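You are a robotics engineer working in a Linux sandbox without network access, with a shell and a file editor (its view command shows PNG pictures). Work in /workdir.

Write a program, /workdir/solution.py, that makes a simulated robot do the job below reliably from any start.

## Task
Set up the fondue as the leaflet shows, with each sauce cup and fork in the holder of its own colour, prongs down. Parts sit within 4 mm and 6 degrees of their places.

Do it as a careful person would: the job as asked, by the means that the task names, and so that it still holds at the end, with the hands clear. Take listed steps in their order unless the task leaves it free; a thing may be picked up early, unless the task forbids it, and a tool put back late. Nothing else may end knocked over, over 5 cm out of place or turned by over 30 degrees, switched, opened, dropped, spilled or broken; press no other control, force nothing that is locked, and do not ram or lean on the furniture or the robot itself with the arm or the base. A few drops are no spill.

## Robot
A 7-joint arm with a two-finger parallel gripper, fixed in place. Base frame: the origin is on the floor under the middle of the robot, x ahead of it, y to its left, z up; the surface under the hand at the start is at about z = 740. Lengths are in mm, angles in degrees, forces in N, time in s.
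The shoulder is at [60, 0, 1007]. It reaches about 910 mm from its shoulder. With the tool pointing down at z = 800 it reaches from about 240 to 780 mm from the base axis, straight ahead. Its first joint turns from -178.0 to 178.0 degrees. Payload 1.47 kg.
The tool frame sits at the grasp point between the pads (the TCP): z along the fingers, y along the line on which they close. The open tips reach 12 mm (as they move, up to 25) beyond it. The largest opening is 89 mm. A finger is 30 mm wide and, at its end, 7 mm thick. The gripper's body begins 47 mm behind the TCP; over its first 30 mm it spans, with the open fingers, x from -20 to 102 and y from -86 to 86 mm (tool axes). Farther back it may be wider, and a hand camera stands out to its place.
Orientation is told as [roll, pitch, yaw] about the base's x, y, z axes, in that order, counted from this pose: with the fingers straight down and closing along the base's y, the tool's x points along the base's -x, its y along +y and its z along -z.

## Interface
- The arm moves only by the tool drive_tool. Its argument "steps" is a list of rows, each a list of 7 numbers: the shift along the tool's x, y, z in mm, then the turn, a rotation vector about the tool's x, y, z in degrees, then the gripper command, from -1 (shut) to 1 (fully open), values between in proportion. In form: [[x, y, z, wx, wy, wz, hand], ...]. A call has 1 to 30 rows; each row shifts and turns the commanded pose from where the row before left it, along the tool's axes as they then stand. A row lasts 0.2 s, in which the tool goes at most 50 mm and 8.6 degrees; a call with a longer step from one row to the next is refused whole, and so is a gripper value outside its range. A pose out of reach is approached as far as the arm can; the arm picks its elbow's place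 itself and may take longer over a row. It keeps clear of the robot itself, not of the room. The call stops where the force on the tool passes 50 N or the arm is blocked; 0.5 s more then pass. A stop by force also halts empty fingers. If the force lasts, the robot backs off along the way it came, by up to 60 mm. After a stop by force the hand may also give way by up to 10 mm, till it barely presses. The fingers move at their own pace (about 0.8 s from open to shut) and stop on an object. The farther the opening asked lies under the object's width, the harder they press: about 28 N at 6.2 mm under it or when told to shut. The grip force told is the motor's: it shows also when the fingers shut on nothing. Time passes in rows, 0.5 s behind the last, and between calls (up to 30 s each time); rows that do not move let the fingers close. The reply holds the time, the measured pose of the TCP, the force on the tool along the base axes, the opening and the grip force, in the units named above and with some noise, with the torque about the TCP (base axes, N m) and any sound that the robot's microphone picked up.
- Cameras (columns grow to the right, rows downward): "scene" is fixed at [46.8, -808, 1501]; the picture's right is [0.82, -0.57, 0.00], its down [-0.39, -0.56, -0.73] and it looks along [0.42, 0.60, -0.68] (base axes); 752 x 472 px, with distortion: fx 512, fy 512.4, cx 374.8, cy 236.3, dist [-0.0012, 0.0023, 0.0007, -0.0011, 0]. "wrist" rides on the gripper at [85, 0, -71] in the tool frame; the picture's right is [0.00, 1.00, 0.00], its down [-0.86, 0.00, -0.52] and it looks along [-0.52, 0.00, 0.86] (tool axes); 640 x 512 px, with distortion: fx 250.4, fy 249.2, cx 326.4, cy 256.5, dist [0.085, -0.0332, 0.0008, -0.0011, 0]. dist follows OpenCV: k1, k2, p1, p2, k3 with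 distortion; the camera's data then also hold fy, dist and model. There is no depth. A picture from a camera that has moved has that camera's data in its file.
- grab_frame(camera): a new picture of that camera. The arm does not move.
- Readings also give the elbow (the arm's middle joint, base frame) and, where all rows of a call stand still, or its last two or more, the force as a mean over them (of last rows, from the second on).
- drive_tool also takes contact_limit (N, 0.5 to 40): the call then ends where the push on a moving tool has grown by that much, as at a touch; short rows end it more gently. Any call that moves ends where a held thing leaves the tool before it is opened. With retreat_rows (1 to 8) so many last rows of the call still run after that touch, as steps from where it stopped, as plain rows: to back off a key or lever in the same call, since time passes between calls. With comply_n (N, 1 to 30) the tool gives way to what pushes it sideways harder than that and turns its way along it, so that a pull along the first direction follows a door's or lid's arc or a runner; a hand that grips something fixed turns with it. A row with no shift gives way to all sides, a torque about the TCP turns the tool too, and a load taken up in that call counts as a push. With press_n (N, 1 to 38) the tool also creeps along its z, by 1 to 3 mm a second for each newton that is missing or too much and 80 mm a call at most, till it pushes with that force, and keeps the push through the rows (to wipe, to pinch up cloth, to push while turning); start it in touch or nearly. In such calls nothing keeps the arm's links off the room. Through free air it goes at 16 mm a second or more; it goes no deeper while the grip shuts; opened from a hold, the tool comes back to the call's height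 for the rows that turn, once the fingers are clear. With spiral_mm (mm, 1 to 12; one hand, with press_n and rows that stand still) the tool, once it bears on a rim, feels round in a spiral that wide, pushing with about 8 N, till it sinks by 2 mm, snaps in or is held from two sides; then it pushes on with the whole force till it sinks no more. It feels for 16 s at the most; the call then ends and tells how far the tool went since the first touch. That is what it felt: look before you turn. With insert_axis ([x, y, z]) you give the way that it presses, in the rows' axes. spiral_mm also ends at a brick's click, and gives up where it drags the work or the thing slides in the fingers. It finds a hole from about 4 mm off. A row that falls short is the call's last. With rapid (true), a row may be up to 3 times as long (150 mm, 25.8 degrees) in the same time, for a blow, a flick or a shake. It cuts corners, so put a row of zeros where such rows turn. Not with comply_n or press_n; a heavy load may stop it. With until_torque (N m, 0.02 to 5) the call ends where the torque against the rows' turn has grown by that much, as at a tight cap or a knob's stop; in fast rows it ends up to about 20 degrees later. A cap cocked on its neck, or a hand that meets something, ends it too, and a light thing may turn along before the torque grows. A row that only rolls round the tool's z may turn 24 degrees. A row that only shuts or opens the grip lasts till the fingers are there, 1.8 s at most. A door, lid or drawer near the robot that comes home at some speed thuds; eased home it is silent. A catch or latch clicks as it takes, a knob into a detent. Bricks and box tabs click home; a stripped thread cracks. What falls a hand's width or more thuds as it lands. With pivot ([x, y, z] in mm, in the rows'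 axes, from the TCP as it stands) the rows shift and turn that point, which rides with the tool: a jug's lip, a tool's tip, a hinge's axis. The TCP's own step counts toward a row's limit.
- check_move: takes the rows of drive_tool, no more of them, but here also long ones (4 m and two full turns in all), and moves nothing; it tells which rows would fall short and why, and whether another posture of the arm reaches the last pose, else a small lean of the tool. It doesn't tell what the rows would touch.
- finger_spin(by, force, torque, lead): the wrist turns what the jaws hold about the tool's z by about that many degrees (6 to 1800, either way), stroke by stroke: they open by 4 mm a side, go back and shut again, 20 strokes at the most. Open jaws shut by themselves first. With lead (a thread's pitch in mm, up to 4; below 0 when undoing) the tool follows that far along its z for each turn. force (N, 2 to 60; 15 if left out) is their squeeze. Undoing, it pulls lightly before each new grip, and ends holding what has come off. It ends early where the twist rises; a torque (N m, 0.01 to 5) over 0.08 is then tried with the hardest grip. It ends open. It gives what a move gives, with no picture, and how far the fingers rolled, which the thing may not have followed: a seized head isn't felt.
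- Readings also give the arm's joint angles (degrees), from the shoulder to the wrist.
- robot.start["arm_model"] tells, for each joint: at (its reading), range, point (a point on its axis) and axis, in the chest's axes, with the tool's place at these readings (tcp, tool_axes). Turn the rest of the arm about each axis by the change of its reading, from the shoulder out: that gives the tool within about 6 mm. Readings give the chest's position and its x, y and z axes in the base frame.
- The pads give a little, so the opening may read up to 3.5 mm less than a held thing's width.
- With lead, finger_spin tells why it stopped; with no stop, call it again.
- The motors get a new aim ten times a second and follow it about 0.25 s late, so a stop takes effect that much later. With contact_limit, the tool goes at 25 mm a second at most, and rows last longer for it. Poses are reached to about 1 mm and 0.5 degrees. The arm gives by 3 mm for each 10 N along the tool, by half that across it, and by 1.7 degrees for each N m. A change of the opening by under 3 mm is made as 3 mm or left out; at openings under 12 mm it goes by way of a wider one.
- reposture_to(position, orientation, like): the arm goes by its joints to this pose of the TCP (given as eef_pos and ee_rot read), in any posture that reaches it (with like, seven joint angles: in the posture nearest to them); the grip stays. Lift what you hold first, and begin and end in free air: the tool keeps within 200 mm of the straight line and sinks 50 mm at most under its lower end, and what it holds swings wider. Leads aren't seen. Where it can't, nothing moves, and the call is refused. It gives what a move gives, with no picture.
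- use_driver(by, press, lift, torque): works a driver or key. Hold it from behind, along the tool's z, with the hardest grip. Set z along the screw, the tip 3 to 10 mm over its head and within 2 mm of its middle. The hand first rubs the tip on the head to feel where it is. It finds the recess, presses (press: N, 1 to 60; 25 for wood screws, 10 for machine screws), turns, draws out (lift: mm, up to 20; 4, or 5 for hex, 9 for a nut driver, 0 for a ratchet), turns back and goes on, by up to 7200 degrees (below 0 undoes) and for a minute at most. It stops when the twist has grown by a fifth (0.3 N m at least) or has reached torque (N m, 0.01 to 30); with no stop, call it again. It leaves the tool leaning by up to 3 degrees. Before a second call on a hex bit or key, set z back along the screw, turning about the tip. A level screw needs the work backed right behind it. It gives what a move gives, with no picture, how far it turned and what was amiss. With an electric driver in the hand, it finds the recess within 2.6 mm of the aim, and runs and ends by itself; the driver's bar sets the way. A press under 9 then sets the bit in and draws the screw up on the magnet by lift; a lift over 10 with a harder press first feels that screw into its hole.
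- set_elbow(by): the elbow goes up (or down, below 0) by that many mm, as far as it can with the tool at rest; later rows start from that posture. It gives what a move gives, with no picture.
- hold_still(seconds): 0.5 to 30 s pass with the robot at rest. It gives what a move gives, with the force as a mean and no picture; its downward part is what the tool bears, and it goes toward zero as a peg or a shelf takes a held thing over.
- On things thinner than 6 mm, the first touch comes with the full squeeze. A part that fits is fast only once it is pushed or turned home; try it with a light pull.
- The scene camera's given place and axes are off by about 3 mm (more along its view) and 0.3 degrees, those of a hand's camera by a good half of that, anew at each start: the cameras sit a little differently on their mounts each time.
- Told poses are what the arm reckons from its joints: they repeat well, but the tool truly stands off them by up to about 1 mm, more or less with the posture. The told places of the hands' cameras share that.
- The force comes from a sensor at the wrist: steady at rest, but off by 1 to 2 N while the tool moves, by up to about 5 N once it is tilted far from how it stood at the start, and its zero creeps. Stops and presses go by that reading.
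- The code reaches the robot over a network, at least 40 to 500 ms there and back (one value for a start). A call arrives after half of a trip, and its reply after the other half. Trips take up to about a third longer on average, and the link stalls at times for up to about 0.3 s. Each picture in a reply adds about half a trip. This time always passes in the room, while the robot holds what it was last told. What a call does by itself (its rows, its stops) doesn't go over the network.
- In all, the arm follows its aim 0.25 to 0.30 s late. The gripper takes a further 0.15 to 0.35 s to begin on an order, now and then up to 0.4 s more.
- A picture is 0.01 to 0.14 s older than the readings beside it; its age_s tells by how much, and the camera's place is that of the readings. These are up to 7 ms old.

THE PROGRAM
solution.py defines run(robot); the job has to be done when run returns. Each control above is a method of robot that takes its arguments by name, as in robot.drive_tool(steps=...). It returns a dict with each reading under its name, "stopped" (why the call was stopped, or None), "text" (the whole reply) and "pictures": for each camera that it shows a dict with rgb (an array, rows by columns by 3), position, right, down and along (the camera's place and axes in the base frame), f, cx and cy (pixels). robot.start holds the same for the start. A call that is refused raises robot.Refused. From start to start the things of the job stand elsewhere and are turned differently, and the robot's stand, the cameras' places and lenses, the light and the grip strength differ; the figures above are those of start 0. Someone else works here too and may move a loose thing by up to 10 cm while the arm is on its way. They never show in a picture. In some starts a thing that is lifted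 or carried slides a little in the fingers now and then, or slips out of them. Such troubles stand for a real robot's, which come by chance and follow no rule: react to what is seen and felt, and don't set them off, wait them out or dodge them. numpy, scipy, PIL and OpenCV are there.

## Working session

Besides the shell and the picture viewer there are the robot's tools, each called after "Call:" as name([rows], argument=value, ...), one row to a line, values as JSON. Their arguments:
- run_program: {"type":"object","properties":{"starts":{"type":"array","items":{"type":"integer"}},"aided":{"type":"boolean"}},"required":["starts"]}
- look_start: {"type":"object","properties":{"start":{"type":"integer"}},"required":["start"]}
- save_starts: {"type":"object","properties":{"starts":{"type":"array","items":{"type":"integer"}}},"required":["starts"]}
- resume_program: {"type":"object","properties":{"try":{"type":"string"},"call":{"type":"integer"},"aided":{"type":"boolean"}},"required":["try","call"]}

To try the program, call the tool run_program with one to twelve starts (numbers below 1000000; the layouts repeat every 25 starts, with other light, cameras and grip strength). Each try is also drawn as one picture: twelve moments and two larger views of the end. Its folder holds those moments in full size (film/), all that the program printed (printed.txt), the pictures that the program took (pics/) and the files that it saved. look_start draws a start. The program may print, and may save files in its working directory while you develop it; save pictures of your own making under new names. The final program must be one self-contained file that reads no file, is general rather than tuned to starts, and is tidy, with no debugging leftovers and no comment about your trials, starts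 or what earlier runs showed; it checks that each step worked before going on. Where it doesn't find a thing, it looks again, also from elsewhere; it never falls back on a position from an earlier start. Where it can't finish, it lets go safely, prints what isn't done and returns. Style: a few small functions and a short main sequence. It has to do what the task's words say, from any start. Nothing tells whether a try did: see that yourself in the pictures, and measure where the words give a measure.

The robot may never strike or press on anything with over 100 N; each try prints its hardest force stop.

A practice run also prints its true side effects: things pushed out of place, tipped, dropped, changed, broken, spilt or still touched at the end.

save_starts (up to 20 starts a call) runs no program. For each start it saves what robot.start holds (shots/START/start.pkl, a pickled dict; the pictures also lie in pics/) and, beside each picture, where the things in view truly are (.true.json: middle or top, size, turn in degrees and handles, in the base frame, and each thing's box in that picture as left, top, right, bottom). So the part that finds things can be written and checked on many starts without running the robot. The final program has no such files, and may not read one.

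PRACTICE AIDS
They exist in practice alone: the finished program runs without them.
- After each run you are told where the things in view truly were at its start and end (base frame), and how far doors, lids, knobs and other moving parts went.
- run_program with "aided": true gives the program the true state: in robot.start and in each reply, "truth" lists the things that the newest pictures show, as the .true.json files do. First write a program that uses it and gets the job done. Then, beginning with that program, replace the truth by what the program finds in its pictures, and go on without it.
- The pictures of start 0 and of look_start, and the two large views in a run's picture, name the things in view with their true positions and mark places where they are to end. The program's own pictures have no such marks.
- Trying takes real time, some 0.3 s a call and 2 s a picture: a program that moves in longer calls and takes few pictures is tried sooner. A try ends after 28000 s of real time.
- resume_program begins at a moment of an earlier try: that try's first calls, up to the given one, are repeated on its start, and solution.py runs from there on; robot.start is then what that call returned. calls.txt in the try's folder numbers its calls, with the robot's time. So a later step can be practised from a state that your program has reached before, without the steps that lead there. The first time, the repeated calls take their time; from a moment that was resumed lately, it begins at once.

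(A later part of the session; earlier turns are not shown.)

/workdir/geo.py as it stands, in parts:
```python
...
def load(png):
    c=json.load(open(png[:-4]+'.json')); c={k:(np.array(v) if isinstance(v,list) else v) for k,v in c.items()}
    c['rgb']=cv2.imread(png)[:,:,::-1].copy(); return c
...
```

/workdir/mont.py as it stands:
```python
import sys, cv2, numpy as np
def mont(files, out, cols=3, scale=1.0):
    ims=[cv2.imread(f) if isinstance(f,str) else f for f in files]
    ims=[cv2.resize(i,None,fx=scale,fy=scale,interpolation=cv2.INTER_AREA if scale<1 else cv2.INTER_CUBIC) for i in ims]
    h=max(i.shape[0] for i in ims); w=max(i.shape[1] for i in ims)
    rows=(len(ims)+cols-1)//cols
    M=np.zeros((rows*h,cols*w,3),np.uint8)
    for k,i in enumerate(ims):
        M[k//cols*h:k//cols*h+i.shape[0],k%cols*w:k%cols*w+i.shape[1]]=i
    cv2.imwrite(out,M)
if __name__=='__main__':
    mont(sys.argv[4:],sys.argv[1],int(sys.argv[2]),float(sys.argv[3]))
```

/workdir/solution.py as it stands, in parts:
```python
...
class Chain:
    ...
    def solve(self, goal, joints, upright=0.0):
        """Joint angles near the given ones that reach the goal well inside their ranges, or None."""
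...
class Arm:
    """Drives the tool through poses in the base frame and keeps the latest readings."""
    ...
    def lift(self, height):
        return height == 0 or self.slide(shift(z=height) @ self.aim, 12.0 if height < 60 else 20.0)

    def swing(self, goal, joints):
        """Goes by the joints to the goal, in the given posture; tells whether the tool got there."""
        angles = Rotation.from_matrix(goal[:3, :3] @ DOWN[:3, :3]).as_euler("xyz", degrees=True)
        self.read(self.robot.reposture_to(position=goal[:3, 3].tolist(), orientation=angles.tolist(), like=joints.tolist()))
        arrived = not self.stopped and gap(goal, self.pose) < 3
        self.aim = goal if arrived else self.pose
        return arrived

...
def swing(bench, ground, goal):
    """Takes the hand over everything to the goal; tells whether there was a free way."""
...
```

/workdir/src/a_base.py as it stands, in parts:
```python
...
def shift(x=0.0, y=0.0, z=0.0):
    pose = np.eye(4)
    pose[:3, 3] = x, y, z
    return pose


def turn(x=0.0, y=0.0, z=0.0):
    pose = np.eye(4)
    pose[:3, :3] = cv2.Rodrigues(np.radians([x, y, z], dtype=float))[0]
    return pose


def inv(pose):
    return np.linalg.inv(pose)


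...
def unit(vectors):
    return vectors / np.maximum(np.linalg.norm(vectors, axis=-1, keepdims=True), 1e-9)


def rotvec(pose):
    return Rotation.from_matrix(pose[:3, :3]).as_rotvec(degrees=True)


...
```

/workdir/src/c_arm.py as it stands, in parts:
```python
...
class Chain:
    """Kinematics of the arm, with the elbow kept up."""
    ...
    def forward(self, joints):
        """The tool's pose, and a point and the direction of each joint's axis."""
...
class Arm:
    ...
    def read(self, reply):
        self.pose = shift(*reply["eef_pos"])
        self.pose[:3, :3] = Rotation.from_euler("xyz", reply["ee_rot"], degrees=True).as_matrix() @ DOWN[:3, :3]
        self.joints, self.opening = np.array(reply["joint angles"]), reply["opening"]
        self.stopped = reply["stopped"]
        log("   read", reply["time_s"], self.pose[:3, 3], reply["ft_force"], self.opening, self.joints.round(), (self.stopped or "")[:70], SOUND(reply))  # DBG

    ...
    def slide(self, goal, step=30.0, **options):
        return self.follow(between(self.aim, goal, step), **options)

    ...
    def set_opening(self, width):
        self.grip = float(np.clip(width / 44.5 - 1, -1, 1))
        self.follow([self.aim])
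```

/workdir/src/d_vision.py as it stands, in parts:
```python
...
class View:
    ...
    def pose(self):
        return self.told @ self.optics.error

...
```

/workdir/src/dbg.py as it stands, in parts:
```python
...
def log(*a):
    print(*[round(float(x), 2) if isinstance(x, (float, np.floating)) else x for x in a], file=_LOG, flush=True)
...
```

```bash
cd /workdir; grep -v '^   read\|^  look' runs/014_start200/log.txt | cut -c1-170 | tail -n +151
```

```text
  swing [446.2 172.8 861.8] (0, 40) [ 24.  -4.  -0. 133.  -0.  51.  -8.]
  refit fondue pot 0.28 moved [-0.4  0.5  0.2] [0.  0.  1.3] err [0.7 0.8 0.2] tilt 0.0/0
  swing [453.2 -67.2 957.4] (40, 65) [-10. -15.  -0. 124.   0.  72.  57.]
  refit fondue pot 0.15 moved [ 0.5 -2.4 -4.7] [-1.8  0.1  0.8] err [ 1.9 -0.5 -0.6] tilt 1.8/2
  refit slab 0.11 moved [-0.4 -0.4  0.6] [0.  0.  0.1] err [ 0.7 -0.6  0.4] tilt 0.0/0
  feel fondue pot 0 True [ 0.2  0.2 -0.9]
  refit fondue pot 0.23 moved [-1.6  0.6  0.3] [-0.   0.5  1. ] err [ 0.1 -0.3  0.5] tilt 0.3/0
  confirm fondue pot [-1.   0.9 -0.4] 0.33 TRUE [-1.   1.2 -0.9] tilt 0 yaw -88
PART splash guard
  plan splash guard 0.61 [0.6, 1.6]
  swing [634.8 452.5 815.5] (20, 0) [39. 48. -1. 78. -3. 34.  9.]
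  refit splash guard 0.48 moved [-0.4  0.8  0.5] [ 0.  0. -0.] err [0.1 0.5 0.5] tilt 0.0/0
  swing [ 509.2  -44.1 1003.7] (0, 20) [ -6. -20.  -0. 134.   2.  46.  -6.]
  refit splash guard 0.34 moved [ 0.1  0.  -0.1] [-0.   0.  -0.9] err [ 0.5 -0.3  0.9] tilt 0.2/0
  refit slab 0.11 moved [-0.1 -0.4  0. ] [0.  0.  0.1] err [ 0.9 -0.6 -0.1] tilt 0.0/0
  feel splash guard 0 True [0.4 0.3 0.5]
  refit splash guard 0.34 moved [-0.4  0.2  0.2] [-0.1 -0.2  0.3] err [0.1 0.3 0.6] tilt 0.4/0
  confirm splash guard [0.1 0.4 0.7] 0.39 TRUE [-0.   0.2  0.1] tilt 0 yaw -65
PART blue fondue fork
  plan blue fondue fork 4.09 [4.1, 4.7, 4.8]
  swing [ 447.9 -418.8  817.2] (20, 0) [-51.  38.   0.  87.  10.  67.  33.]
  refit blue fondue fork 0.44 moved [ 0.7 -0.2  0. ] [ 0.  -0.  -0.1] err [ 0.4 -0.   0. ] tilt 90.0/90
  swing [ 629.9    0.4 1012.8] (170, 220) [ 28.  36.  -5.  52. -71. 115.  95.]
  refit blue fondue fork 0.28 moved [0.1 0.6 0.5] [-0.  -0.2 -0.1] err [0.3 1.3 0.3] tilt 0.2/0
  refit slab 0.06 moved [-0.   0.5  0.2] [0.  0.  0.2] err [1.  0.3 0. ] tilt 0.0/0
  feel blue fondue fork 0 True [-0.  -0.2  0.8]
  refit blue fondue fork 0.32 moved [ 0.5 -0.6  0.9] [-1.  -0.7 -0.1] err [0.5 0.1 1.6] tilt 1.4/1
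  confirm blue fondue fork [-1.   0.9  1.7] 1.36 TRUE [-1.6  0.8  0.1] tilt 1 yaw -78
PART yellow fondue fork
  plan yellow fondue fork 4.01 [4.0, 4.6, 6.7]
  swing [ 490.  -418.4  817.5] (95, 0) [-48.  44.   0.  78.  10.  70.  37.]
  refit yellow fondue fork 0.29 moved [0.5 0.4 0.4] [-0.  -0.  -0.1] err [ 0.3 -0.1  0.4] tilt 90.0/90
  swing [ 474.9 -180.1 1013.7] (0, 20) [ -52.   10.   -2.  117.   65.   99. -131.]
TROUBLE it found no way there; nothing moved
  swing [ 442.8 -330.3  947.1] (0, 0) [-41.  -3.   0. 130.   2.  35.  -6.]
  spot yellow fondue fork 1 160 0.52 err [ 0.1 -0.2  0. ] tilt 90.0/90
PART yellow fondue fork
  plan yellow fondue fork 4.01 [4.0, 4.6, 6.7]
  swing [ 490.  -418.1  817.2] (0, 0) [-48.  43.   0.  78.  10.  70.  37.]
  refit yellow fondue fork 0.3 moved [0.7 0.3 0.4] [-0.   0.  -0.1] err [0.6 0.1 0.4] tilt 90.0/90
  swing [ 474.6 -180.1 1013. ] (0, 20) [ -52.   10.   -2.  117.   65.   99. -132.]
TROUBLE it found no way there; nothing moved
  swing [ 442.4 -329.7  947.1] (0, 0) [-41.  -3.  -0. 130.   2.  35.  -6.]
  spot yellow fondue fork 1 160 0.52 err [-0.  -0.1  0. ] tilt 90.0/90
PART yellow fondue fork
  plan yellow fondue fork 4.01 [4.0, 4.6, 4.7]
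  swing [ 489.8 -418.   817.2] (0, 0) [-48.  43.   0.  78.  10.  70.  37.]
  refit yellow fondue fork 0.28 moved [0.6 0.  0.4] [ 0.  0. -0.] err [ 0.6 -0.1  0.4] tilt 90.0/90
  swing [ 474.2 -180.4 1012.9] (0, 20) [ -52.   10.   -2.  117.   64.   99. -131.]
TROUBLE it found no way there; nothing moved
  swing [ 442.3 -330.4  947.1] (0, 0) [-41.  -3.   0. 130.   2.  35.  -6.]
  spot yellow fondue fork 1 160 0.53 err [ 0.5 -0.2  0. ] tilt 90.0/90
PART yellow fondue fork
  plan yellow fondue fork 4.01 [4.0, 4.6, 6.7]
  swing [ 490.2 -418.1  817.2] (0, 0) [-48.  43.   0.  78.  10.  70.  37.]
  refit yellow fondue fork 0.3 moved [0.4 0.1 0.4] [-0.   0.  -0.1] err [ 0.8 -0.1  0.4] tilt 90.0/90
  swing [ 473.9 -180.4 1013. ] (0, 20) [ -52.   10.   -2.  117.   64.   99. -132.]
TROUBLE it found no way there; nothing moved
  swing [ 442.6 -330.4  947.1] (0, 0) [-41.  -3.   0. 130.   2.  35.  -6.]
  spot yellow fondue fork 1 160 0.51 err [0.7 0.3 0. ] tilt 90.0/90
PART red fondue fork
  plan red fondue fork 4.28 [4.3, 5.2]
  swing [ 532.1 -417.3  817.4] (0, 0) [-46.  50.   1.  66.  10.  75.  40.]
  refit red fondue fork 0.3 moved [-0.4 -0.4  0. ] [ 0.  -0.   0.1] 
  swing [ 485.1   95.2 1013.1] None None
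  swing [ 455.6  217.2 1046.7] None None
  swing [ 422.    82.8 1200. ] (65, 0) [ 13. -15.   0.  94.  -0. 101.   2.]
  swing [ 485.1   95.2 1013.1] (0, 0) [ 42.  14.   2. 114. -60. 103. 135.]
  refit red fondue fork 0.26 moved [0.4 0.5 0.3] [ 0.  -0.2 -0. ] 
  refit slab 0.16 moved [-0.7  0.5  0.2] [0.  0.  0.1] err [0.4 0.3 0.1] tilt 0.0/0
  feel red fondue fork 0 True [-0.3 -0.5  0.3]
  refit red fondue fork 0.31 moved [-2.3  0.7  0.2] [-1.   3.  -0.1] 
  confirm red fondue fork [3.2 2.1 0.4] 2.95 TRUE 
PART green fondue fork
  plan green fondue fork 3.27 [3.3, 4.3, 6.3]
  swing [ 572.  -416.8  822.6] (220, 40) [-47.  45.   2.  71.  21.  67.  32.]
  refit green fondue fork 0.41 moved [ 0.7 -0.3  0. ] [ 0.  -0.  -0.4] 
  swing [ 626.7  -94.3 1013.3] (20, 40) [ -34.   44.    2.   64.   63.  113. -117.]
  refit green fondue fork 0.25 moved [ 0.1 -0.9 -0.1] [ 0.  0. -0.] 
  refit slab 0.05 moved [ 0.3 -0.9 -0.1] [0. 0. 0.] err [ 0.6 -0.6 -0. ] tilt 0.0/0
  feel green fondue fork 0 True [0.1 0.6 0.2]
  refit green fondue fork 0.29 moved [ 1.5 -3.1  0.5] [-1.5 -2.5 -0.2] 
  confirm green fondue fork [-3.   0.1  0.6] 3.02 TRUE 
  swing [ 447.1  -41.9 1067.2] (0, 0) [ -7. -32.  -0. 135.   2.  59.  -6.]
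END burner cup [ 0.6 -1.3  0.1] tilt 0 yaw 15
END fuel tin [ 0.6 -0.3 -0.4] tilt 0 yaw -134
END burner crown [ 0.6 -0.3 -0.1] tilt 0 yaw 22
END yellow sauce cup [ 1.1 -0.8 -0.1] tilt 0 yaw 66
END blue sauce cup [ 0.2 -0.8 -0.1] tilt 0 yaw -156
END red sauce cup [ 0.1 -0.7 -0.1] tilt 0 yaw 109
END green sauce cup [ 0.1 -0.8 -0.1] tilt 0 yaw -43
END iron leg [ 0.7 -0.6 -0.6] tilt 0 yaw -16
END iron leg [-0.3 -0.4 -0.6] tilt 0 yaw -22
END iron leg [ 0.5 -0.8 -0.6] tilt 0 yaw -68
END pot ring [ 0.7 -0.5 -0.8] tilt 0 yaw 30
END fondue pot [-0.4  0.7 -1.1] tilt 0 yaw -89
END splash guard [ 0.6 -0.3 -0.1] tilt 0 yaw -66
END blue fondue fork [ 0.1 -0.8 -0.1] tilt 0 yaw -79
END yellow fondue fork [   7.6 -198.8 -106.1] tilt 90 yaw 2
END red fondue fork 
END green fondue fork 
```

```bash
cd /workdir; grep -n -B14 -A12 'TROUBLE the arm' runs/014_start201/log.txt | cut -c1-210; grep -A12 'PART yellow fon' runs/014_start201/log.txt | cut -c1-200 | head -24; grep 'feel\|END' runs/014_start201/log.txt | cut -c1-100
```

```text
75-PART fuel tin
76-  plan fuel tin 0.0 [0.0]
77-   read 68.3 [479.8   0.8 820.3] [0.0, 0.0, -0.3] 65.1 [  3.   5.  -2. 138.  -0.  37.   0.]  
78-   read 69.3 [479.7   0.7 822.8] [0.1, 0.0, -0.3] 65.1 [  3.   4.  -2. 138.  -0.  37.   0.]  
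79-  swing [559.9 380.6 816.7] (0, 0) [37. 40.  0. 85. -0. 55.  7.]
80-   read 72.1 [560.7 379.3 816.9] [0.0, -0.1, -0.3] 65.1 [36. 40.  1. 86. -1. 55.  8.]  
81-  look 12
82-  refit fuel tin 0.47 moved [-0.1  0.6  0. ] [0. 0. 0.] err [-0.2  1.2  0.3] tilt 0.0/0
83-   read 74.3 [559.7 381.8 816.9] [0.2, 0.1, -0.2] 65.1 [36. 40.  1. 85. -1. 55.  8.]  
84-   read 76.7 [559.9 381.4 780.7] [0.2, 0.0, 0.1] 65.1 [36. 43.  1. 86. -1. 51.  8.]  
85-   read 78.6 [559.9 381.3 781. ] [0.2, -0.1, 0.1] 43.5 [36. 43.  1. 86. -1. 51.  8.]  
86-   read 79.8 [559.6 381.4 804.6] [-0.1, 0.0, -0.7] 43.5 [36. 41.  1. 86. -1. 53.  8.]  
87-  swing [479.9   0.9 841.4] (0, 20) [  0.  -1.  -0. 137.  -0.  44.   0.]
88-   read 81.5 [564.2 127.4 857.6] [3.1, -5.3, 0.6] 23.5 [ 15.  16.  -0. 115.   0.  48.   2.] the held thing left the tool; the commanded pose is now the measured o 
89:TROUBLE the arm was stopped on its way
90-   read 83.2 [559.9 141.3 854.8] [-0.2, 0.2, -0.1] 62.1 [ 16.  17.   0. 115.   0.  48.   3.]  
91-   read 84.8 [559.4 141.  894. ] [0.2, -0.1, -0.2] 61.6 [ 15.  13.   0. 113.   0.  53.   3.]  
92-   read 85.8 [559.6 141.  894.2] [0.0, -0.2, -0.1] 61.6 [ 15.  13.   0. 113.   0.  54.   3.]  
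93-   read 87.1 [559.7 141.  894.2] [0.2, -0.2, -0.2] 88.8 [ 15.  13.   0. 113.   0.  54.   3.]  
94-  swing [506.6 114.5 947.2] (0, 0) [ 14. -11.   0. 139.  -1.  35.   3.]
95-   read 88.7 [506.4 114.6 946.9] [0.3, -0.4, -0.2] 88.8 [ 15. -12.  -0. 139.  -1.  35.   2.]  
96-  look 13
97-  spot fuel tin 1 160 0.45 err [-0.3  0.4  0.2] tilt 0.0/0
98-PART fuel tin
99-  plan fuel tin 0.0 [0.0]
100-   read 90.8 [506.1 114.7 947.1] [0.1, -0.4, -0.2] 65.6 [ 15. -12.  -0. 139.  -1.  35.   3.]  
101-  swing [590.7 223.4 814.6] (0, 0) [ 23.  30.   0. 102.  -0.  48.  -4.]
PART yellow fondue fork
  plan yellow fondue fork 4.0 [4.0, 4.6, 6.8]
   read 439.9 [ 600.9   48.7 1023.9] [0.0, -1.0, 0.3] 33.2 [ 33.  35.  -4.  82. -60. 107. 125.]  
   read 440.9 [ 600.8   48.7 1024.9] [0.3, -1.0, 0.4] 33.2 [ 33.  35.  -4.  82. -60. 107. 125.]  
  swing [ 483.2 -363.4  817.5] (95, 0) [-45.  35.   1.  93.  11.  64.  37.]
   read 442.7 [ 600.7   48.8 1120. ] [0.0, -1.1, 0.0] 33.2 [ 35.  31.  -6.  74. -63. 112. 114.]  
   read 445.1 [ 482.8 -363.   817.2] [-0.2, 0.6, -0.4] 33.2 [-44.  35.   0.  93.  11.  64.  36.]  
  look 53
  refit yellow fondue fork 0.27 moved [ 0.3 -0.   0.4] [ 0.  -0.   0.1] err [0.  0.5 0.4] tilt 90.0/90
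   read 446.6 [ 484.1 -363.2  817.6] [-0.1, 0.3, -0.5] 33.2 [-44.  35.   0.  93.  11.  64.  37.]  
   read 449.1 [ 484.5 -363.8  777.3] [0.1, 0.2, 0.0] 33.2 [-44.  38.  -0.  94.  12.  59.  36.]  
   read 450.9 [ 483.5 -363.7  777.4] [0.5, 0.2, 0.1] 11.6 [-44.  38.  -0.  94.  12.  59.  36.]  
   read 452.5 [ 483.3 -363.6  813.3] [0.2, 0.4, -0.5] 11.6 [-44.  35.  -0.  93.  11.  64.  36.]  
--
PART yellow fondue fork
  plan yellow fondue fork 4.0 [4.0, 4.6, 6.8]
   read 465.7 [ 431.8 -278.9  947.5] [0.0, -0.1, 0.1] 33.5 [-40. -11.   3. 138.   4.  35.  -7.]  
  swing [ 483.5 -363.4  817.2] (0, 0) [-45.  35.   1.  93.  11.  64.  37.]
   read 467.6 [ 484.  -363.6  817. ] [-0.2, 0.3, -0.1] 33.5 [-43.  35.  -2.  92.  12.  65.  36.]  
  look 55
  refit yellow fondue fork 0.24 moved [0.6 0.1 0.3] [ 0.  -0.  -0.2] err [-0.4  0.6  0.3] tilt 90.0/90
   read 469.0 [ 483.8 -363.4  817.3] [0.0, 0.5, -0.2] 33.5 [-43.  35.  -2.  92.  12.  64.  36.]  
   read 471.4 [ 483.6 -363.4  777.2] [-0.2, 0.4, -0.4] 33.5 [-44.  39.   0.  93.  11.  60.  36.]  
   read 472.9 [ 483.5 -363.3  777.3] [-0.4, 0.3, 0.0] 11.6 [-44.  39.   0.  93.  11.  60.  36.]  
  feel burner cup 0 True [-0.4 -0.1  1.9]
  feel fuel tin 0 True [0.2 0.  0. ]
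  feel burner crown 0 True [0.4 0.2 0.6]
  feel yellow sauce cup 0 True [-0.5 -0.2 -0.2]
  feel blue sauce cup 0 True [-0.3 -0.1 -0.2]
  feel red sauce cup 0 True [-0.4 -0.  -1. ]
  feel green sauce cup 0 True [-0.2 -0.2 -0.6]
  feel iron leg 0 True [ 0.6 -0.6 -0.9]
  feel iron leg 0 True [-0.1 -0.1  0.2]
  feel iron leg 0 True [-0.  -0.2 -0.9]
  feel pot ring 0 True [ 0.7 -0.3 -0.6]
  feel fondue pot 0 True [-1.1 -0.1 -0.8]
  feel splash guard 0 True [0.1 0.3 0.9]
  feel blue fondue fork 0 True [ 0.1 -0.1  1.1]
  feel red fondue fork 0 True [0.3 0.1 1.3]
  feel green fondue fork 0 True [-0.4  0.7  0.5]
END burner cup [ 0.5 -1.3  0.4] tilt 0 yaw -112
END fuel tin [ 0.5 -0.3 -0.1] tilt 0 yaw -41
END burner crown [ 0.5 -0.3  0.2] tilt 0 yaw -76
END yellow sauce cup [-0.1 -0.7  0.2] tilt 0 yaw -53
END blue sauce cup [ 0.2 -1.   0.2] tilt 0 yaw -28
END red sauce cup [ 0.1 -0.7  0.2] tilt 0 yaw -150
END green sauce cup [-0.1 -1.   0.2] tilt 0 yaw -16
END iron leg [ 0.5 -1.4 -0.3] tilt 0 yaw -15
END iron leg [ 1.1 -0.6 -0.3] tilt 0 yaw -13
END iron leg [ 0.9 -1.  -0.3] tilt 0 yaw -49
END pot ring [ 0.8 -1.4 -0.5] tilt 0 yaw 30
END fondue pot [-1.5 -0.3 -0.8] tilt 0 yaw -90
END splash guard [-0.5 -0.3  0.2] tilt 0 yaw 98
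END blue fondue fork [ 3.9 -6.1  0.2] tilt 3 yaw -76
END yellow fondue fork [  21.2 -190.2 -105.8] tilt 90 yaw 4
END red fondue fork 
END green fondue fork 
```

```bash
cd /workdir; cat dev.py | head -40; cat > t6.py <<'E'
from dev import *
st=pickle.load(open('shots/0/start.pkl','rb')); ch=Chain(st)
def dev(a,b):
    a,b=np.array(a,float),np.array(b,float)
    P=np.array([ch.forward(q)[0][:3,3] for q in np.linspace(a,b,21)])
    d=unit(P[-1]-P[0]); off=np.linalg.norm(np.cross(P-P[0],d),axis=1)
    print('off',off.max().round(),'sink',(min(P[0,2],P[-1,2])-P[:,2].min()).round(),P[-1])
dev([-48,41,0,78,10,72,37],[-52,10,-2,117,65,99,-131])
dev([-51,20,0,85,10,87,33],[28,36,-5,52,-71,115,95])
dev([-47,45,2,71,21,67,32],[-34,44,2,64,63,113,-117])
print(ch.limits)
E
python3 t6.py; grep -n -A12 'PART yellow fon' runs/014_start200/log.txt | tail -3 | cut -c1-200; tail -5 runs/014_start200/calls.txt | cut -c1-200; grep -n -i 'refus\|no way' runs/014_start200/calls.txt | head -3 | cut -c1-400
```

```text
import glob, json, pickle, time, sys, os
for f in ('a_base','b_shapes','c_arm','d_vision','e_bench','f_plan','g_job'): exec(compile(open(f'/workdir/src/{f}.py').read(),f,'exec'))
from geo import load
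from mont import mont
np.set_printoptions(precision=2,suppress=True,linewidth=200)
def log(*a): pass
SOUND=TRUTH=ERR=DRAW=SEATERR=log
def truth(n): return json.load(open(f'/workdir/shots/{n%25}/pics/000_scene.true.json'))['things']
def optics_for(d):
    o=Optics.__new__(Optics); o.place=np.eye(4); o.place[:3,3]=85,0,-71; o.place[:3,:3]=np.array([[0,1,0],[-.8571,0,-.5152],[-.5152,0,.8571]]).T
    o.error,o.balance=np.eye(4),np.ones(3); return o
def overlay(view,items,crop=None,sc=2,gain=1.3,mask=False):
    im=np.clip(255*(view.lens['rgb'][:,:,::-1]/255*gain)**0.8,0,255).astype(np.uint8)
    if mask: im[cv2.Canny((view.free<4999).astype(np.uint8)*255,50,100)>0]=(0,0,255)
    o=np.zeros(2); size=(640*sc,512*sc)
    if crop is not None: o=view.pixels(np.array(crop[0],float))[0]-crop[1]; size=(2*crop[1]*sc,)*2
    im=cv2.warpAffine(im,np.array([[sc,0,-sc*o[0]],[0,sc,-sc*o[1]]]),tuple(map(int,size)),flags=cv2.INTER_CUBIC)
    for shape,pose in items:
        P=put(pose,shape.outline((inv(pose)@view.pose())[:3,3])[0]); P=P[view.spots(P)[1]]
        for q in view.pixels(P)[0]: cv2.circle(im,tuple(np.round((q-o)*sc*16).astype(int).tolist()),20,(255,255,0),-1,cv2.LINE_AA,4)
    return im
off 29.0 sink 0.0 [ 474.94 -176.13 1032.66]
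off 61.0 sink 0.0 [ 630.15    1.21 1231.31]
off 38.0 sink 0.0 [ 629.02  -92.75 1052.18]
[[-175.  175.]
 [-116.  118.]
 [-175.  175.]
 [  -3.  181.]
 [-175.  175.]
 [ -95.  178.]
 [-175.  175.]]
516-   read 586.4 [ 490.6 -418.3  813.5] [-0.1, 0.3, 0.2] 11.7 [-47.  44.  -1.  78.  11.  70.  36.]  
517-  swing [ 473.9 -180.4 1013. ] (0, 20) [ -52.   10.   -2.  117.   64.   99. -132.]
518-TROUBLE it found no way there; nothing moved
351 677.3 s drive_tool
352 677.7 s grab_frame
353 679.1 s drive_tool
354 682.5 s reposture_to
355 683.0 s grab_frame
```

```bash
cd /workdir; grep -n '58[0-9]\.[0-9] s' runs/014_start200/calls.txt | head -20; sed -n 505,520p runs/014_start200/log.txt | cut -c1-160; grep -n 'PART blue fondue' -A24 runs/014_start200/log.txt | cut -c1-150
```

```text
306:306 580.5 s drive_tool
307:307 583.1 s drive_tool
308:308 584.8 s drive_tool
309:309 586.4 s drive_tool
  spot yellow fondue fork 1 160 0.53 err [ 0.5 -0.2  0. ] tilt 90.0/90
PART yellow fondue fork
  plan yellow fondue fork 4.01 [4.0, 4.6, 6.7]
   read 576.3 [ 442.2 -330.2  947.4] [-0.3, -0.6, -1.0] 33.9 [-44.  -3.   3. 130.   2.  35.  -6.]  
  swing [ 490.2 -418.1  817.2] (0, 0) [-48.  43.   0.  78.  10.  70.  37.]
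   read 578.5 [ 489.8 -418.1  816.8] [-0.5, 0.1, 0.0] 33.9 [-46.  44.  -3.  78.  12.  71.  36.]  
  look 59
  refit yellow fondue fork 0.3 moved [0.4 0.1 0.4] [-0.   0.  -0.1] err [ 0.8 -0.1  0.4] tilt 90.0/90
   read 580.5 [ 489.9 -418.   817.3] [-0.3, 0.0, 0.2] 33.9 [-46.  43.  -3.  78.  12.  70.  36.]  
   read 583.1 [ 490.6 -418.1  777.5] [0.0, -0.2, 0.4] 33.9 [-47.  47.  -1.  79.  12.  66.  36.]  
   read 584.8 [ 490.6 -418.2  777.5] [0.0, -0.3, 0.4] 11.7 [-47.  47.  -1.  79.  12.  66.  36.]  
   read 586.4 [ 490.6 -418.3  813.5] [-0.1, 0.3, 0.2] 11.7 [-47.  44.  -1.  78.  11.  70.  36.]  
  swing [ 473.9 -180.4 1013. ] (0, 20) [ -52.   10.   -2.  117.   64.   99. -132.]
TROUBLE it found no way there; nothing moved
   read 590.1 [ 490.7 -418.2  777.5] [-0.8, 0.2, 1.1] 11.7 [-47.  47.  -1.  79.  12.  66.  35.] stopped in row 11: the force on the tool changed by as much as w
   read 591.8 [ 490.6 -418.1  777.5] [-0.3, -0.1, 0.1] 29.2 [-47.  47.  -1.  79.  12.  66.  35.]  
409:PART blue fondue fork
410-  plan blue fondue fork 4.09 [4.1, 4.7, 4.8]
411-   read 451.8 [ 508.8  -43.8 1005.1] [0.2, 0.0, -0.9] 33.5 [ -6. -19.  -1. 136.   2.  42.  -7.]  
412-   read 453.0 [ 508.6  -43.7 1011.7] [0.1, -0.2, -1.1] 33.5 [ -6. -19.  -1. 136.   2.  44.  -7.]  
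413-  swing [ 447.9 -418.8  817.2] (20, 0) [-51.  38.   0.  87.  10.  67.  33.]
414-   read 454.4 [ 508.8  -43.9 1032. ] [0.1, -0.2, -0.9] 33.5 [ -6. -20.  -1. 133.   2.  47.  -7.]  
415-   read 456.7 [ 447.6 -419.2  817.1] [-0.6, 0.3, 0.1] 33.5 [-50.  38.  -1.  87.  10.  67.  33.]  
416-  look 50
417-  refit blue fondue fork 0.44 moved [ 0.7 -0.2  0. ] [ 0.  -0.  -0.1] err [ 0.4 -0.   0. ] tilt 90.0/90
418-   read 458.5 [ 448.5 -418.6  817. ] [0.0, -0.1, 0.5] 33.5 [-50.  38.  -1.  87.  11.  67.  33.]  
419-   read 461.2 [ 448.5 -419.2  777.3] [0.1, 0.1, 0.8] 33.5 [-50.  42.  -1.  88.  11.  63.  32.]  
420-   read 463.0 [ 448.3 -419.   777.2] [0.1, 0.1, 0.7] 11.7 [-50.  42.  -1.  88.  11.  63.  32.]  
421-   read 464.9 [ 448.3 -419.2  813.8] [0.0, -0.2, -0.1] 11.7 [-50.  38.  -1.  87.  11.  67.  33.]  
422-  swing [ 629.9    0.4 1012.8] (170, 220) [ 28.  36.  -5.  52. -71. 115.  95.]
423-   read 468.0 [ 448.4 -418.5  983. ] [-0.1, 0.0, -0.3] 11.7 [-49.  31.  -3.  71.  10.  91.  36.]  
424-   read 472.1 [ 629.5   -0.2 1232. ] [1.1, -0.7, -0.8] 11.7 [ 29.  36.  -7.  52. -70. 115.  95.]  
425-   read 476.9 [ 629.3    0.2 1012.5] [1.1, -0.5, -0.7] 11.7 [ 28.  38.  -5.  80. -62. 103. 123.]  
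426-  look 51
427-  refit blue fondue fork 0.28 moved [0.1 0.6 0.5] [-0.  -0.2 -0.1] err [0.3 1.3 0.3] tilt 0.2/0
428-  refit slab 0.06 moved [-0.   0.5  0.2] [0.  0.  0.2] err [1.  0.3 0. ] tilt 0.0/0
429-   read 479.0 [ 629.9   -0.6 1012. ] [1.1, -1.0, -0.4] 11.7 [ 28.  38.  -5.  80. -62. 103. 123.]  
430-   read 485.9 [630.2  -0.7 922.3] [1.2, -0.9, -0.5] 11.7 [ 26.  45.  -3.  81. -61.  99. 131.]  
431-   read 487.5 [630.2  -0.6 920.2] [1.2, -0.9, -0.1] 11.7 [ 26.  46.  -3.  81. -61.  99. 132.] stopped in row 3: the force on the tool changed by a
432-  feel blue fondue fork 0 True [-0.  -0.2  0.8]
433-   read 489.2 [630.2  -0.6 920.2] [1.4, -0.9, -0.3] 29.2 [ 26.  46.  -3.  81. -61.  99. 131.]  
```

```bash
cd /workdir; cat > mkexp.sh <<'E'
#!/bin/bash
# builds solution.py from the sources with another run()
cd /workdir; cat src/a_base.py src/dbg.py src/[b-h]_*.py $1 > solution.py; python3 -m py_compile solution.py
E
chmod +x mkexp.sh; cat > /tmp/e.py <<'E'
def run(robot):
    arm = Arm(robot); arm.grip = -1.0; ch = arm.chain
    q = np.array([-52, 10, -2, 117, 65, 99, -131.])
    goal = ch.forward(q)[0]
    rows = lambda a, b: [[*map(float, (inv(a) @ b)[:3, 3]), *map(float, rotvec(inv(a) @ b)), -1]]
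    print(robot.check_move(steps=rows(arm.pose, goal))["text"][:500])
    def attempt(name, g, q):
        try:
            ok = arm.swing(g, q); print(name, ok, arm.joints.round()); return True
        except robot.Refused as e:
            print(name, "refused", e); return False
    attempt("direct", goal, q)
    g = shift(z=100) @ goal
    attempt("up100", g, ch.solve(g, q))
    arm.lift(100)
    attempt("direct after lift", goal, q)
    attempt("up100 after lift", g, ch.solve(g, q))
    attempt("down", goal, q)
E
./mkexp.sh /tmp/e.py
```

```text
(no output)
```

Call:
resume_program(try="014_start200", call=309, aided=true)

```text
start 200: the program ran to its end; ended at 601 s after 7 calls; force stops 0; side effects: fondue fork yellow is still touched; picture: runs/015_start200/film.png
truly, at the start (base frame, mm): soapstone fondue slab middle [506.0, -44.0, 784.0], turned -91.0 degrees; burner cup middle [651.0, 153.0, 749.0], turned 85.0 degrees; fuel tin middle [689.0, 240.0, 756.0], turned -118.0 degrees; burner crown middle [604.0, 240.0, 748.0], turned 52.0 degrees; iron leg middle [671.0, -278.0, 798.0], turned -91.0 degrees; iron leg middle [671.0, -328.0, 798.0], turned -91.0 degrees; iron leg middle [670.0, -378.0, 798.0], turned -91.0 degrees; pot ring middle [315.0, 415.0, 748.0], turned 12.0 degrees; fondue pot middle [414.0, 222.0, 777.0], turned 9.0 degrees; splash guard middle [633.0, 452.0, 756.0], turned -34.0 degrees; green sauce cup middle [366.0, -238.0, 758.0], turned -87.0 degrees; red sauce cup middle [336.0, -362.0, 758.0], turned 55.0 degrees; blue sauce cup middle [487.0, -566.0, 758.0], turned 166.0 degrees; yellow sauce cup middle [382.0, -539.0, 758.0], turned 25.0 degrees; blue fondue fork middle [447.0, -367.0,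 762.0], turned 1.0 degrees; yellow fondue fork middle [489.0, -366.0, 762.0], turned 1.0 degrees
truly, at the end (base frame, mm): soapstone fondue slab middle [506.0, -44.0, 784.0], turned -91.0 degrees; burner cup middle [507.0, -45.0, 767.0], turned 14.0 degrees; burner crown middle [507.0, -44.0, 789.0], turned 21.0 degrees; iron leg middle [572.0, -46.0, 810.0], turned -17.0 degrees; iron leg middle [473.0, -100.0, 810.0], turned -69.0 degrees; iron leg middle [475.0, 13.0, 810.0], turned -22.0 degrees; pot ring middle [502.0, -35.0, 857.0], turned 29.0 degrees; fondue pot middle [506.0, -43.0, 896.0], turned -90.0 degrees; splash guard middle [507.0, -44.0, 944.0], turned -67.0 degrees; green sauce cup middle [583.0, -125.0, 776.0], turned -44.0 degrees; red sauce cup middle [430.0, 36.0, 776.0], turned 108.0 degrees; blue sauce cup middle [587.0, 32.0, 776.0], turned -157.0 degrees; yellow sauce cup middle [427.0, -121.0, 776.0], turned 65.0 degrees; blue fondue fork middle [628.0, -14.0, 868.0], turned -80.0 degrees; yellow fondue fork middle [482.0, -163.0, 981.0], turned 74.0 degrees; red fondue fork middle [531.0, -366.0, 762.0], turned 1.0 degrees
every row is in reach
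direct refused it found no way there; nothing moved
up100 refused it found no way there; nothing moved
direct after lift True [ -52.   10.   -2.  117.   65.   99. -131.]
up100 after lift True [ -52.    4.   -3.  110.   67.  105. -119.]
down True [ -51.   10.   -3.  117.   65.   99. -131.]
```

```bash
cd /workdir; grep -n 'PART blue fondue' -A30 runs/014_start201/log.txt | cut -c1-150 | tail -16; grep ' 43[0-9]\.[0-9] s' runs/014_start201/calls.txt; python3 -c "
import json;print(json.load(open('shots/1/pics/000_scene.true.json'))['things'][14])"
```

```text
428-   read 425.3 [ 601.2   49.9 1012.6] [0.0, -1.0, 0.3] 11.6 [ 32.  36.  -3.  82. -60. 107. 126.]  
429-  look 51
430-  refit blue fondue fork 0.26 moved [-0.1  0.2  0.4] [ 0.   0.2 -0. ] err [-0.1  2.4  0.9] tilt 0.1/0
431-  refit slab 0.05 moved [0.7 0.7 0.1] [0.  0.  0.2] err [ 0.1  2.1 -0.1] tilt 0.0/0
432-   read 426.8 [ 601.3   50.  1013.1] [0.1, -1.1, 0.2] 11.6 [ 32.  36.  -3.  82. -60. 107. 126.]  
433-   read 433.5 [601.1  48.7 922.5] [-0.1, -1.1, 0.2] 11.6 [ 31.  43.  -3.  84. -58. 102. 134.]  
434-   read 434.8 [601.2  48.9 921. ] [-0.1, -1.0, 0.9] 11.6 [ 32.  44.  -3.  84. -58. 101. 134.] stopped in row 3: the force on the tool changed by a
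435-  feel blue fondue fork 0 True [ 0.1 -0.1  1.1]
436-   read 436.2 [601.2  48.9 921. ] [-0.4, -0.9, 0.5] 29.2 [ 32.  44.  -3.  84. -58. 101. 134.]  
437-   read 438.2 [ 600.8   48.6 1024.2] [-0.1, -1.0, 0.1] 29.2 [ 33.  35.  -4.  82. -60. 107. 125.]  
438-  look 52
439-  refit blue fondue fork 0.38 moved [1.3 3.8 1.1] [ 3.2  1.6 -0.2] err [0.4 3.6 1.8] tilt 3.6/3
440-  confirm blue fondue fork [ 4.3 -2.5  2. ] 3.55 TRUE [ 3.9 -6.1  0.2] tilt 3 yaw -76
441-PART yellow fondue fork
442-  plan yellow fondue fork 4.0 [4.0, 4.6, 6.8]
443-   read 439.9 [ 600.9   48.7 1023.9] [0.0, -1.0, 0.3] 33.2 [ 33.  35.  -4.  82. -60. 107. 125.]  
257 433.5 s drive_tool
258 434.8 s drive_tool
259 436.2 s drive_tool
260 438.2 s drive_tool
261 438.4 s grab_frame
262 439.9 s drive_tool
{'name': 'blue fondue fork', 'centre': [439.0, -314.0, 762.0], 'size': [12.0, 12.0, 220.0], 'yaw': 3.0, 'tilt': 90, 'foot_top_z': [755.0, 769.0], 'box': [446, 125, 472, 166]}
```

```bash
cd /workdir; cat > /tmp/e.py <<'E'
def run(robot):
    arm = Arm(robot); arm.grip = -1.0
    # commanded pose is unknown after a stop: take measured
    base = arm.pose
    def tell(name):
        r = robot.grab_frame(camera="scene")
        t = [t for t in r["truth"] if "blue fondue" in t["name"]]
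        log("T", name, t and (t[0]["centre"], t[0]["tilt"], t[0]["yaw"]), arm.opening, arm.pose[:3, 3], arm.pose[:3, 1].round(4) * 57.3)
    def wait(s): arm.read(robot.hold_still(seconds=s))
    tell("held")
    for w in (15, 19, 30):
        arm.set_opening(w); tell(w); wait(2); tell("  later")
    for dx, dy in ((0, 0), (-1, 0), (-2, 0), (-3, 0), (1, 0), (2, 0), (0, 0)):
        arm.slide(shift(dx * 1.0, dy, 0) @ base); wait(1)
        arm.set_opening(0); tell(("regrip", dx, dy))
        arm.set_opening(15); wait(1); tell(15)
        arm.set_opening(30); wait(2); tell(30)
E
./mkexp.sh /tmp/e.py
```

```text
(no output)
```

Call:
resume_program(try="014_start201", call=258, aided=true)

```text
start 201: the program ran to its end; ended at 537 s after 83 calls; force stops 0; side effects: none; picture: runs/016_start201/film.png
truly, at the start (base frame, mm): soapstone fondue slab middle [480.0, 0.0, 784.0], turned -90.0 degrees; burner cup middle [614.0, 195.0, 749.0], turned -97.0 degrees; fuel tin middle [560.0, 380.0, 756.0], turned -1.0 degrees; burner crown middle [623.0, 304.0, 748.0], turned -51.0 degrees; iron leg middle [631.0, -225.0, 798.0], turned -70.0 degrees; iron leg middle [647.0, -272.0, 798.0], turned -70.0 degrees; iron leg middle [664.0, -319.0, 798.0], turned -70.0 degrees; pot ring middle [403.0, 506.0, 748.0], turned 32.0 degrees; fondue pot middle [409.0, 272.0, 777.0], turned -31.0 degrees; splash guard middle [695.0, 471.0, 756.0], turned 136.0 degrees; green sauce cup middle [358.0, -225.0, 758.0], turned -63.0 degrees; red sauce cup middle [644.0, -499.0, 758.0], turned 179.0 degrees; blue sauce cup middle [345.0, -318.0, 758.0], turned -76.0 degrees; yellow sauce cup middle [423.0, -493.0, 758.0], turned -82.0 degrees; blue fondue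 fork middle [439.0, -314.0, 762.0], turned 3.0 degrees; yellow fondue fork middle [481.0, -312.0, 762.0], turned 3.0 degrees
truly, at the end (base frame, mm): soapstone fondue slab middle [480.0, 0.0, 784.0], turned -90.0 degrees; burner cup middle [480.0, 0.0, 767.0], turned -112.0 degrees; fuel tin middle [480.0, 1.0, 778.0], turned -41.0 degrees; burner crown middle [480.0, 1.0, 789.0], turned -76.0 degrees; iron leg middle [448.0, -56.0, 810.0], turned -49.0 degrees; iron leg middle [448.0, 57.0, 810.0], turned -13.0 degrees; iron leg middle [545.0, 0.0, 810.0], turned -15.0 degrees; pot ring middle [475.0, 9.0, 857.0], turned 30.0 degrees; fondue pot middle [478.0, 1.0, 896.0], turned -90.0 degrees; splash guard middle [479.0, 1.0, 944.0], turned 98.0 degrees; green sauce cup middle [558.0, -78.0, 776.0], turned -16.0 degrees; red sauce cup middle [401.0, 79.0, 776.0], turned -150.0 degrees; blue sauce cup middle [558.0, 79.0, 776.0], turned -28.0 degrees; yellow sauce cup middle [401.0, -78.0, 776.0], turned -53.0 degrees; blue fondue fork middle [601.0, 27.0, 868.0], turned -80.0 degrees; yellow fondue fork middle [481.0, -312.0, 762.0], turned 3.0 degrees
```

```bash
cd /workdir; grep '^T' $(ls -d runs/*/ | tail -1)log.txt
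```

```text
T held ([601.0, 33.0, 868.0], 0, -79.0) 11.6 [601.1  48.7 921.2] [-57.3  -0.1  -0. ]
T 15 ([602.0, 30.0, 868.0], 2, -77.0) 15.1 [601.1  48.7 921.3] [-57.3  -0.1   0. ]
T   later ([602.0, 30.0, 868.0], 2, -77.0) 15.1 [601.1  48.7 921.2] [-57.3  -0.1   0. ]
T 19 ([602.0, 30.0, 868.0], 2, -77.0) 19.2 [601.1  48.7 921.2] [-57.3  -0.1   0. ]
T   later ([602.0, 30.0, 868.0], 2, -77.0) 19.2 [601.1  48.7 921.2] [-57.3  -0.1   0. ]
T 30 ([602.0, 30.0, 868.0], 2, -77.0) 30.5 [601.1  48.7 921.2] [-57.3  -0.1   0. ]
T   later ([602.0, 30.0, 868.0], 2, -77.0) 30.5 [601.1  48.7 921.2] [-57.3  -0.1   0. ]
T ('regrip', 0, 0) ([601.0, 30.0, 868.0], 2, -77.0) 11.6 [601.1  48.7 921.2] [-57.3  -0.    0. ]
T 15 ([602.0, 27.0, 868.0], 3, -77.0) 14.9 [601.1  48.7 921.2] [-57.3  -0.1   0. ]
T 30 ([602.0, 27.0, 868.0], 3, -77.0) 29.7 [601.1  48.7 921.2] [-57.3  -0.1   0. ]
T ('regrip', -1, 0) ([600.0, 27.0, 868.0], 3, -77.0) 11.6 [600.   49.  920.9] [-57.3  -0.1   0. ]
T 15 ([600.0, 27.0, 868.0], 3, -77.0) 14.9 [600.   49.  920.9] [-57.3  -0.1   0. ]
T 30 ([600.0, 27.0, 868.0], 3, -77.0) 29.7 [600.   49.  920.9] [-57.3  -0.1   0. ]
T ('regrip', -2, 0) ([600.0, 28.0, 868.0], 3, -79.0) 11.9 [599.5  49.  921.3] [-57.3  -0.1  -0.1]
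T 15 ([601.0, 27.0, 868.0], 3, -79.0) 14.9 [599.5  49.  921.3] [-57.3  -0.1  -0.2]
T 30 ([601.0, 27.0, 868.0], 3, -79.0) 30.0 [599.5  49.  921.3] [-57.3  -0.1  -0.2]
T ('regrip', -3, 0) ([599.0, 29.0, 868.0], 3, -80.0) 11.9 [598.2  49.2 921.1] [-57.3  -0.2  -0.4]
T 15 ([600.0, 28.0, 868.0], 3, -80.0) 14.9 [598.3  49.1 921.1] [-57.3  -0.1  -0.1]
T 30 ([600.0, 27.0, 868.0], 3, -80.0) 30.0 [598.3  49.1 921.1] [-57.3  -0.1  -0.1]
T ('regrip', 1, 0) ([602.0, 27.0, 868.0], 3, -80.0) 11.6 [602.1  49.  921.3] [-57.3  -0.2  -0.1]
T 15 ([602.0, 27.0, 868.0], 4, -80.0) 14.9 [602.1  49.  921.3] [-57.3  -0.1  -0.1]
T 30 ([602.0, 27.0, 868.0], 4, -80.0) 29.7 [602.1  49.  921.3] [-57.3  -0.1  -0.1]
T ('regrip', 2, 0) ([602.0, 27.0, 868.0], 4, -80.0) 11.6 [603.1  48.5 921.2] [-57.3  -0.2  -0.1]
T 15 ([602.0, 27.0, 868.0], 4, -80.0) 14.9 [603.   48.5 921.2] [-57.3  -0.1  -0.1]
T 30 ([602.0, 27.0, 868.0], 4, -80.0) 29.7 [603.   48.5 921.2] [-57.3  -0.1  -0.1]
T ('regrip', 0, 0) ([601.0, 27.0, 868.0], 3, -80.0) 11.6 [601.1  49.  921.4] [-57.3  -0.2  -0.1]
T 15 ([601.0, 27.0, 868.0], 3, -80.0) 14.9 [601.1  48.9 921.4] [-57.3  -0.1  -0.1]
T 30 ([601.0, 27.0, 868.0], 3, -80.0) 29.7 [601.1  48.9 921.4] [-57.3  -0.1  -0.1]
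```

```bash
cd /workdir; cat > /tmp/e.py <<'E'
def run(robot):
    arm = Arm(robot); arm.grip = -1.0
    base = arm.pose
    def tell(name):
        r = robot.grab_frame(camera="wrist")
        t = [t for t in r["truth"] if "blue fondue" in t["name"]]
        log("T", name, t and (t[0]["centre"], t[0]["tilt"], t[0]["yaw"], t[0]["foot_top_z"], t[0]["box"]), arm.opening, arm.pose[:3, 3], rotvec(arm.pose @ inv(base)))
    def wait(s): arm.read(robot.hold_still(seconds=s))
    tell("held")
    foot = shift(601.5, 33, 758)
    arm.lift(3); tell("up")
    arm.slide(shift(z=3) @ foot @ turn(x=-0.8) @ inv(foot) @ base); wait(1); tell("turned")
    arm.slide(shift(z=-6) @ arm.aim, 1, contact_limit=2); tell("down")
    for w in (15, 30):
        arm.set_opening(w); tell(w); wait(2); tell("  later")
    arm.lift(100); tell("lifted")
E
./mkexp.sh /tmp/e.py
```

```text
(no output)
```

Call:
resume_program(try="014_start201", call=258, aided=true)

```text
start 201: the program crashed; ended at 435 s after 1 calls; force stops 0; side effects: fondue fork blue is still touched; picture: runs/017_start201/film.png
truly, at the start (base frame, mm): soapstone fondue slab middle [480.0, 0.0, 784.0], turned -90.0 degrees; burner cup middle [614.0, 195.0, 749.0], turned -97.0 degrees; fuel tin middle [560.0, 380.0, 756.0], turned -1.0 degrees; burner crown middle [623.0, 304.0, 748.0], turned -51.0 degrees; iron leg middle [631.0, -225.0, 798.0], turned -70.0 degrees; iron leg middle [647.0, -272.0, 798.0], turned -70.0 degrees; iron leg middle [664.0, -319.0, 798.0], turned -70.0 degrees; pot ring middle [403.0, 506.0, 748.0], turned 32.0 degrees; fondue pot middle [409.0, 272.0, 777.0], turned -31.0 degrees; splash guard middle [695.0, 471.0, 756.0], turned 136.0 degrees; green sauce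 cup middle [358.0, -225.0, 758.0], turned -63.0 degrees; red sauce cup middle [644.0, -499.0, 758.0], turned 179.0 degrees; blue sauce cup middle [345.0, -318.0, 758.0], turned -76.0 degrees; yellow sauce cup middle [423.0, -493.0, 758.0], turned -82.0 degrees; blue fondue fork middle [439.0, -314.0, 762.0], turned 3.0 degrees; yellow fondue fork middle [481.0, -312.0, 762.0], turned 3.0 degrees
truly, at the end (base frame, mm): soapstone fondue slab middle [480.0, 0.0, 784.0], turned -90.0 degrees; burner cup middle [480.0, 0.0, 767.0], turned -112.0 degrees; fuel tin middle [480.0, 1.0, 778.0], turned -41.0 degrees; burner crown middle [480.0, 1.0, 789.0], turned -76.0 degrees; iron leg middle [448.0, -56.0, 810.0], turned -49.0 degrees; iron leg middle [448.0, 57.0, 810.0], turned -13.0 degrees; iron leg middle [545.0, 0.0, 810.0], turned -15.0 degrees; pot ring middle [475.0, 9.0, 857.0], turned 30.0 degrees; fondue pot middle [478.0, 1.0, 896.0], turned -90.0 degrees; splash guard middle [479.0, 1.0, 944.0], turned 98.0 degrees; green sauce cup middle [558.0, -78.0, 776.0], turned -16.0 degrees; red sauce cup middle [401.0, 79.0, 776.0], turned -150.0 degrees; blue sauce cup middle [558.0, 79.0, 776.0], turned -28.0 degrees; yellow sauce cup middle [401.0, -78.0, 776.0], turned -53.0 degrees; blue fondue fork middle [601.0, 33.0, 868.0], turned -79.0 degrees; yellow fondue fork middle [481.0, -312.0, 762.0], turned 3.0 degrees
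Traceback (most recent call last):
  File "solution.py", line 1058, in run
    tell("held")
    ~~~~^^^^^^^^
  File "solution.py", line 1056, in tell
    log("T", name, t and (t[0]["centre"], t[0]["tilt"], t[0]["yaw"], t[0]["foot_top_z"], t[0]["box"]), arm.opening, arm.pose[:3, 3], rotvec(arm.pose @ inv(base)))
                                                                                         ~~~~^^^^^^^
KeyError: 'box'
```

```bash
cd /workdir; grep '^T' $(ls -d runs/*/ | tail -1)log.txt; ls $(ls -d runs/*/ | tail -1)pics | tail -3
```

```text
300_wrist.json
300_wrist.png
```

```bash
cd /workdir; sed -i 's/, t\[0\]\["box"\]//' /tmp/e.py; ./mkexp.sh /tmp/e.py
```

```text
(no output)
```

Call:
resume_program(try="014_start201", call=258, aided=true)

```text
start 201: the program ran to its end; ended at 454 s after 18 calls; force stops 0; side effects: none; picture: runs/018_start201/film.png
truly, at the start (base frame, mm): soapstone fondue slab middle [480.0, 0.0, 784.0], turned -90.0 degrees; burner cup middle [614.0, 195.0, 749.0], turned -97.0 degrees; fuel tin middle [560.0, 380.0, 756.0], turned -1.0 degrees; burner crown middle [623.0, 304.0, 748.0], turned -51.0 degrees; iron leg middle [631.0, -225.0, 798.0], turned -70.0 degrees; iron leg middle [647.0, -272.0, 798.0], turned -70.0 degrees; iron leg middle [664.0, -319.0, 798.0], turned -70.0 degrees; pot ring middle [403.0, 506.0, 748.0], turned 32.0 degrees; fondue pot middle [409.0, 272.0, 777.0], turned -31.0 degrees; splash guard middle [695.0, 471.0, 756.0], turned 136.0 degrees; green sauce cup middle [358.0, -225.0, 758.0], turned -63.0 degrees; red sauce cup middle [644.0, -499.0, 758.0], turned 179.0 degrees; blue sauce cup middle [345.0, -318.0, 758.0], turned -76.0 degrees; yellow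 sauce cup middle [423.0, -493.0, 758.0], turned -82.0 degrees; blue fondue fork middle [439.0, -314.0, 762.0], turned 3.0 degrees; yellow fondue fork middle [481.0, -312.0, 762.0], turned 3.0 degrees
truly, at the end (base frame, mm): soapstone fondue slab middle [480.0, 0.0, 784.0], turned -90.0 degrees; burner cup middle [480.0, 0.0, 767.0], turned -112.0 degrees; fuel tin middle [480.0, 1.0, 778.0], turned -41.0 degrees; burner crown middle [480.0, 1.0, 789.0], turned -76.0 degrees; iron leg middle [448.0, -56.0, 810.0], turned -49.0 degrees; iron leg middle [545.0, 0.0, 810.0], turned -15.0 degrees; pot ring middle [475.0, 9.0, 857.0], turned 30.0 degrees; fondue pot middle [478.0, 1.0, 896.0], turned -90.0 degrees; splash guard middle [479.0, 1.0, 944.0], turned 98.0 degrees; green sauce cup middle [558.0, -78.0, 776.0], turned -16.0 degrees; red sauce cup middle [401.0, 79.0, 776.0], turned -150.0 degrees; blue sauce cup middle [558.0, 79.0, 776.0], turned -28.0 degrees; yellow sauce cup middle [401.0, -78.0, 776.0], turned -53.0 degrees; blue fondue fork middle [601.0, 33.0, 868.0], turned -79.0 degrees; yellow fondue fork middle [481.0, -312.0, 762.0], turned 3.0 degrees; red fondue fork middle [523.0, -310.0, 762.0], turned 3.0 degrees
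```

```bash
cd /workdir; grep '^T' $(ls -d runs/*/ | tail -1)log.txt; ls $(ls -d runs/*/ | tail -1)pics | tail -3
```

```text
T held ([601.0, 33.0, 868.0], 0, -79.0, [758.0, 978.0]) 11.6 [601.1  48.7 921.2] [-0. -0.  0.]
T up ([601.0, 33.0, 871.0], 0, -79.0, [761.0, 981.0]) 11.6 [601.2  48.8 924.1] [-0.  0.  0.]
T turned ([601.0, 35.0, 871.0], 1, -79.0, [761.0, 981.0]) 11.6 [601.1  51.4 924.1] [-0.9 -0.1 -0.1]
T down ([601.0, 35.0, 868.0], 1, -79.0, [758.0, 978.0]) 11.6 [601.4  51.1 921.1] [-0.8  0.  -0.1]
T 15 ([601.0, 33.0, 868.0], 0, -79.0, [758.0, 978.0]) 15.1 [600.5  51.3 921.1] [-0.8 -0.  -0. ]
T   later ([601.0, 33.0, 868.0], 0, -79.0, [758.0, 978.0]) 15.1 [600.5  51.3 921.1] [-0.8  0.  -0.1]
T 30 ([601.0, 33.0, 868.0], 0, -79.0, [758.0, 978.0]) 30.5 [600.5  51.3 921.1] [-0.8  0.  -0.1]
T   later ([601.0, 33.0, 868.0], 0, -79.0, [758.0, 978.0]) 30.5 [600.5  51.3 921.1] [-0.8  0.  -0.1]
T lifted ([601.0, 33.0, 868.0], 0, -79.0, [758.0, 978.0]) 30.5 [ 600.5   50.8 1021.1] [-0.7  0.  -0.1]
315_wrist.png
317_wrist.json
317_wrist.png
```

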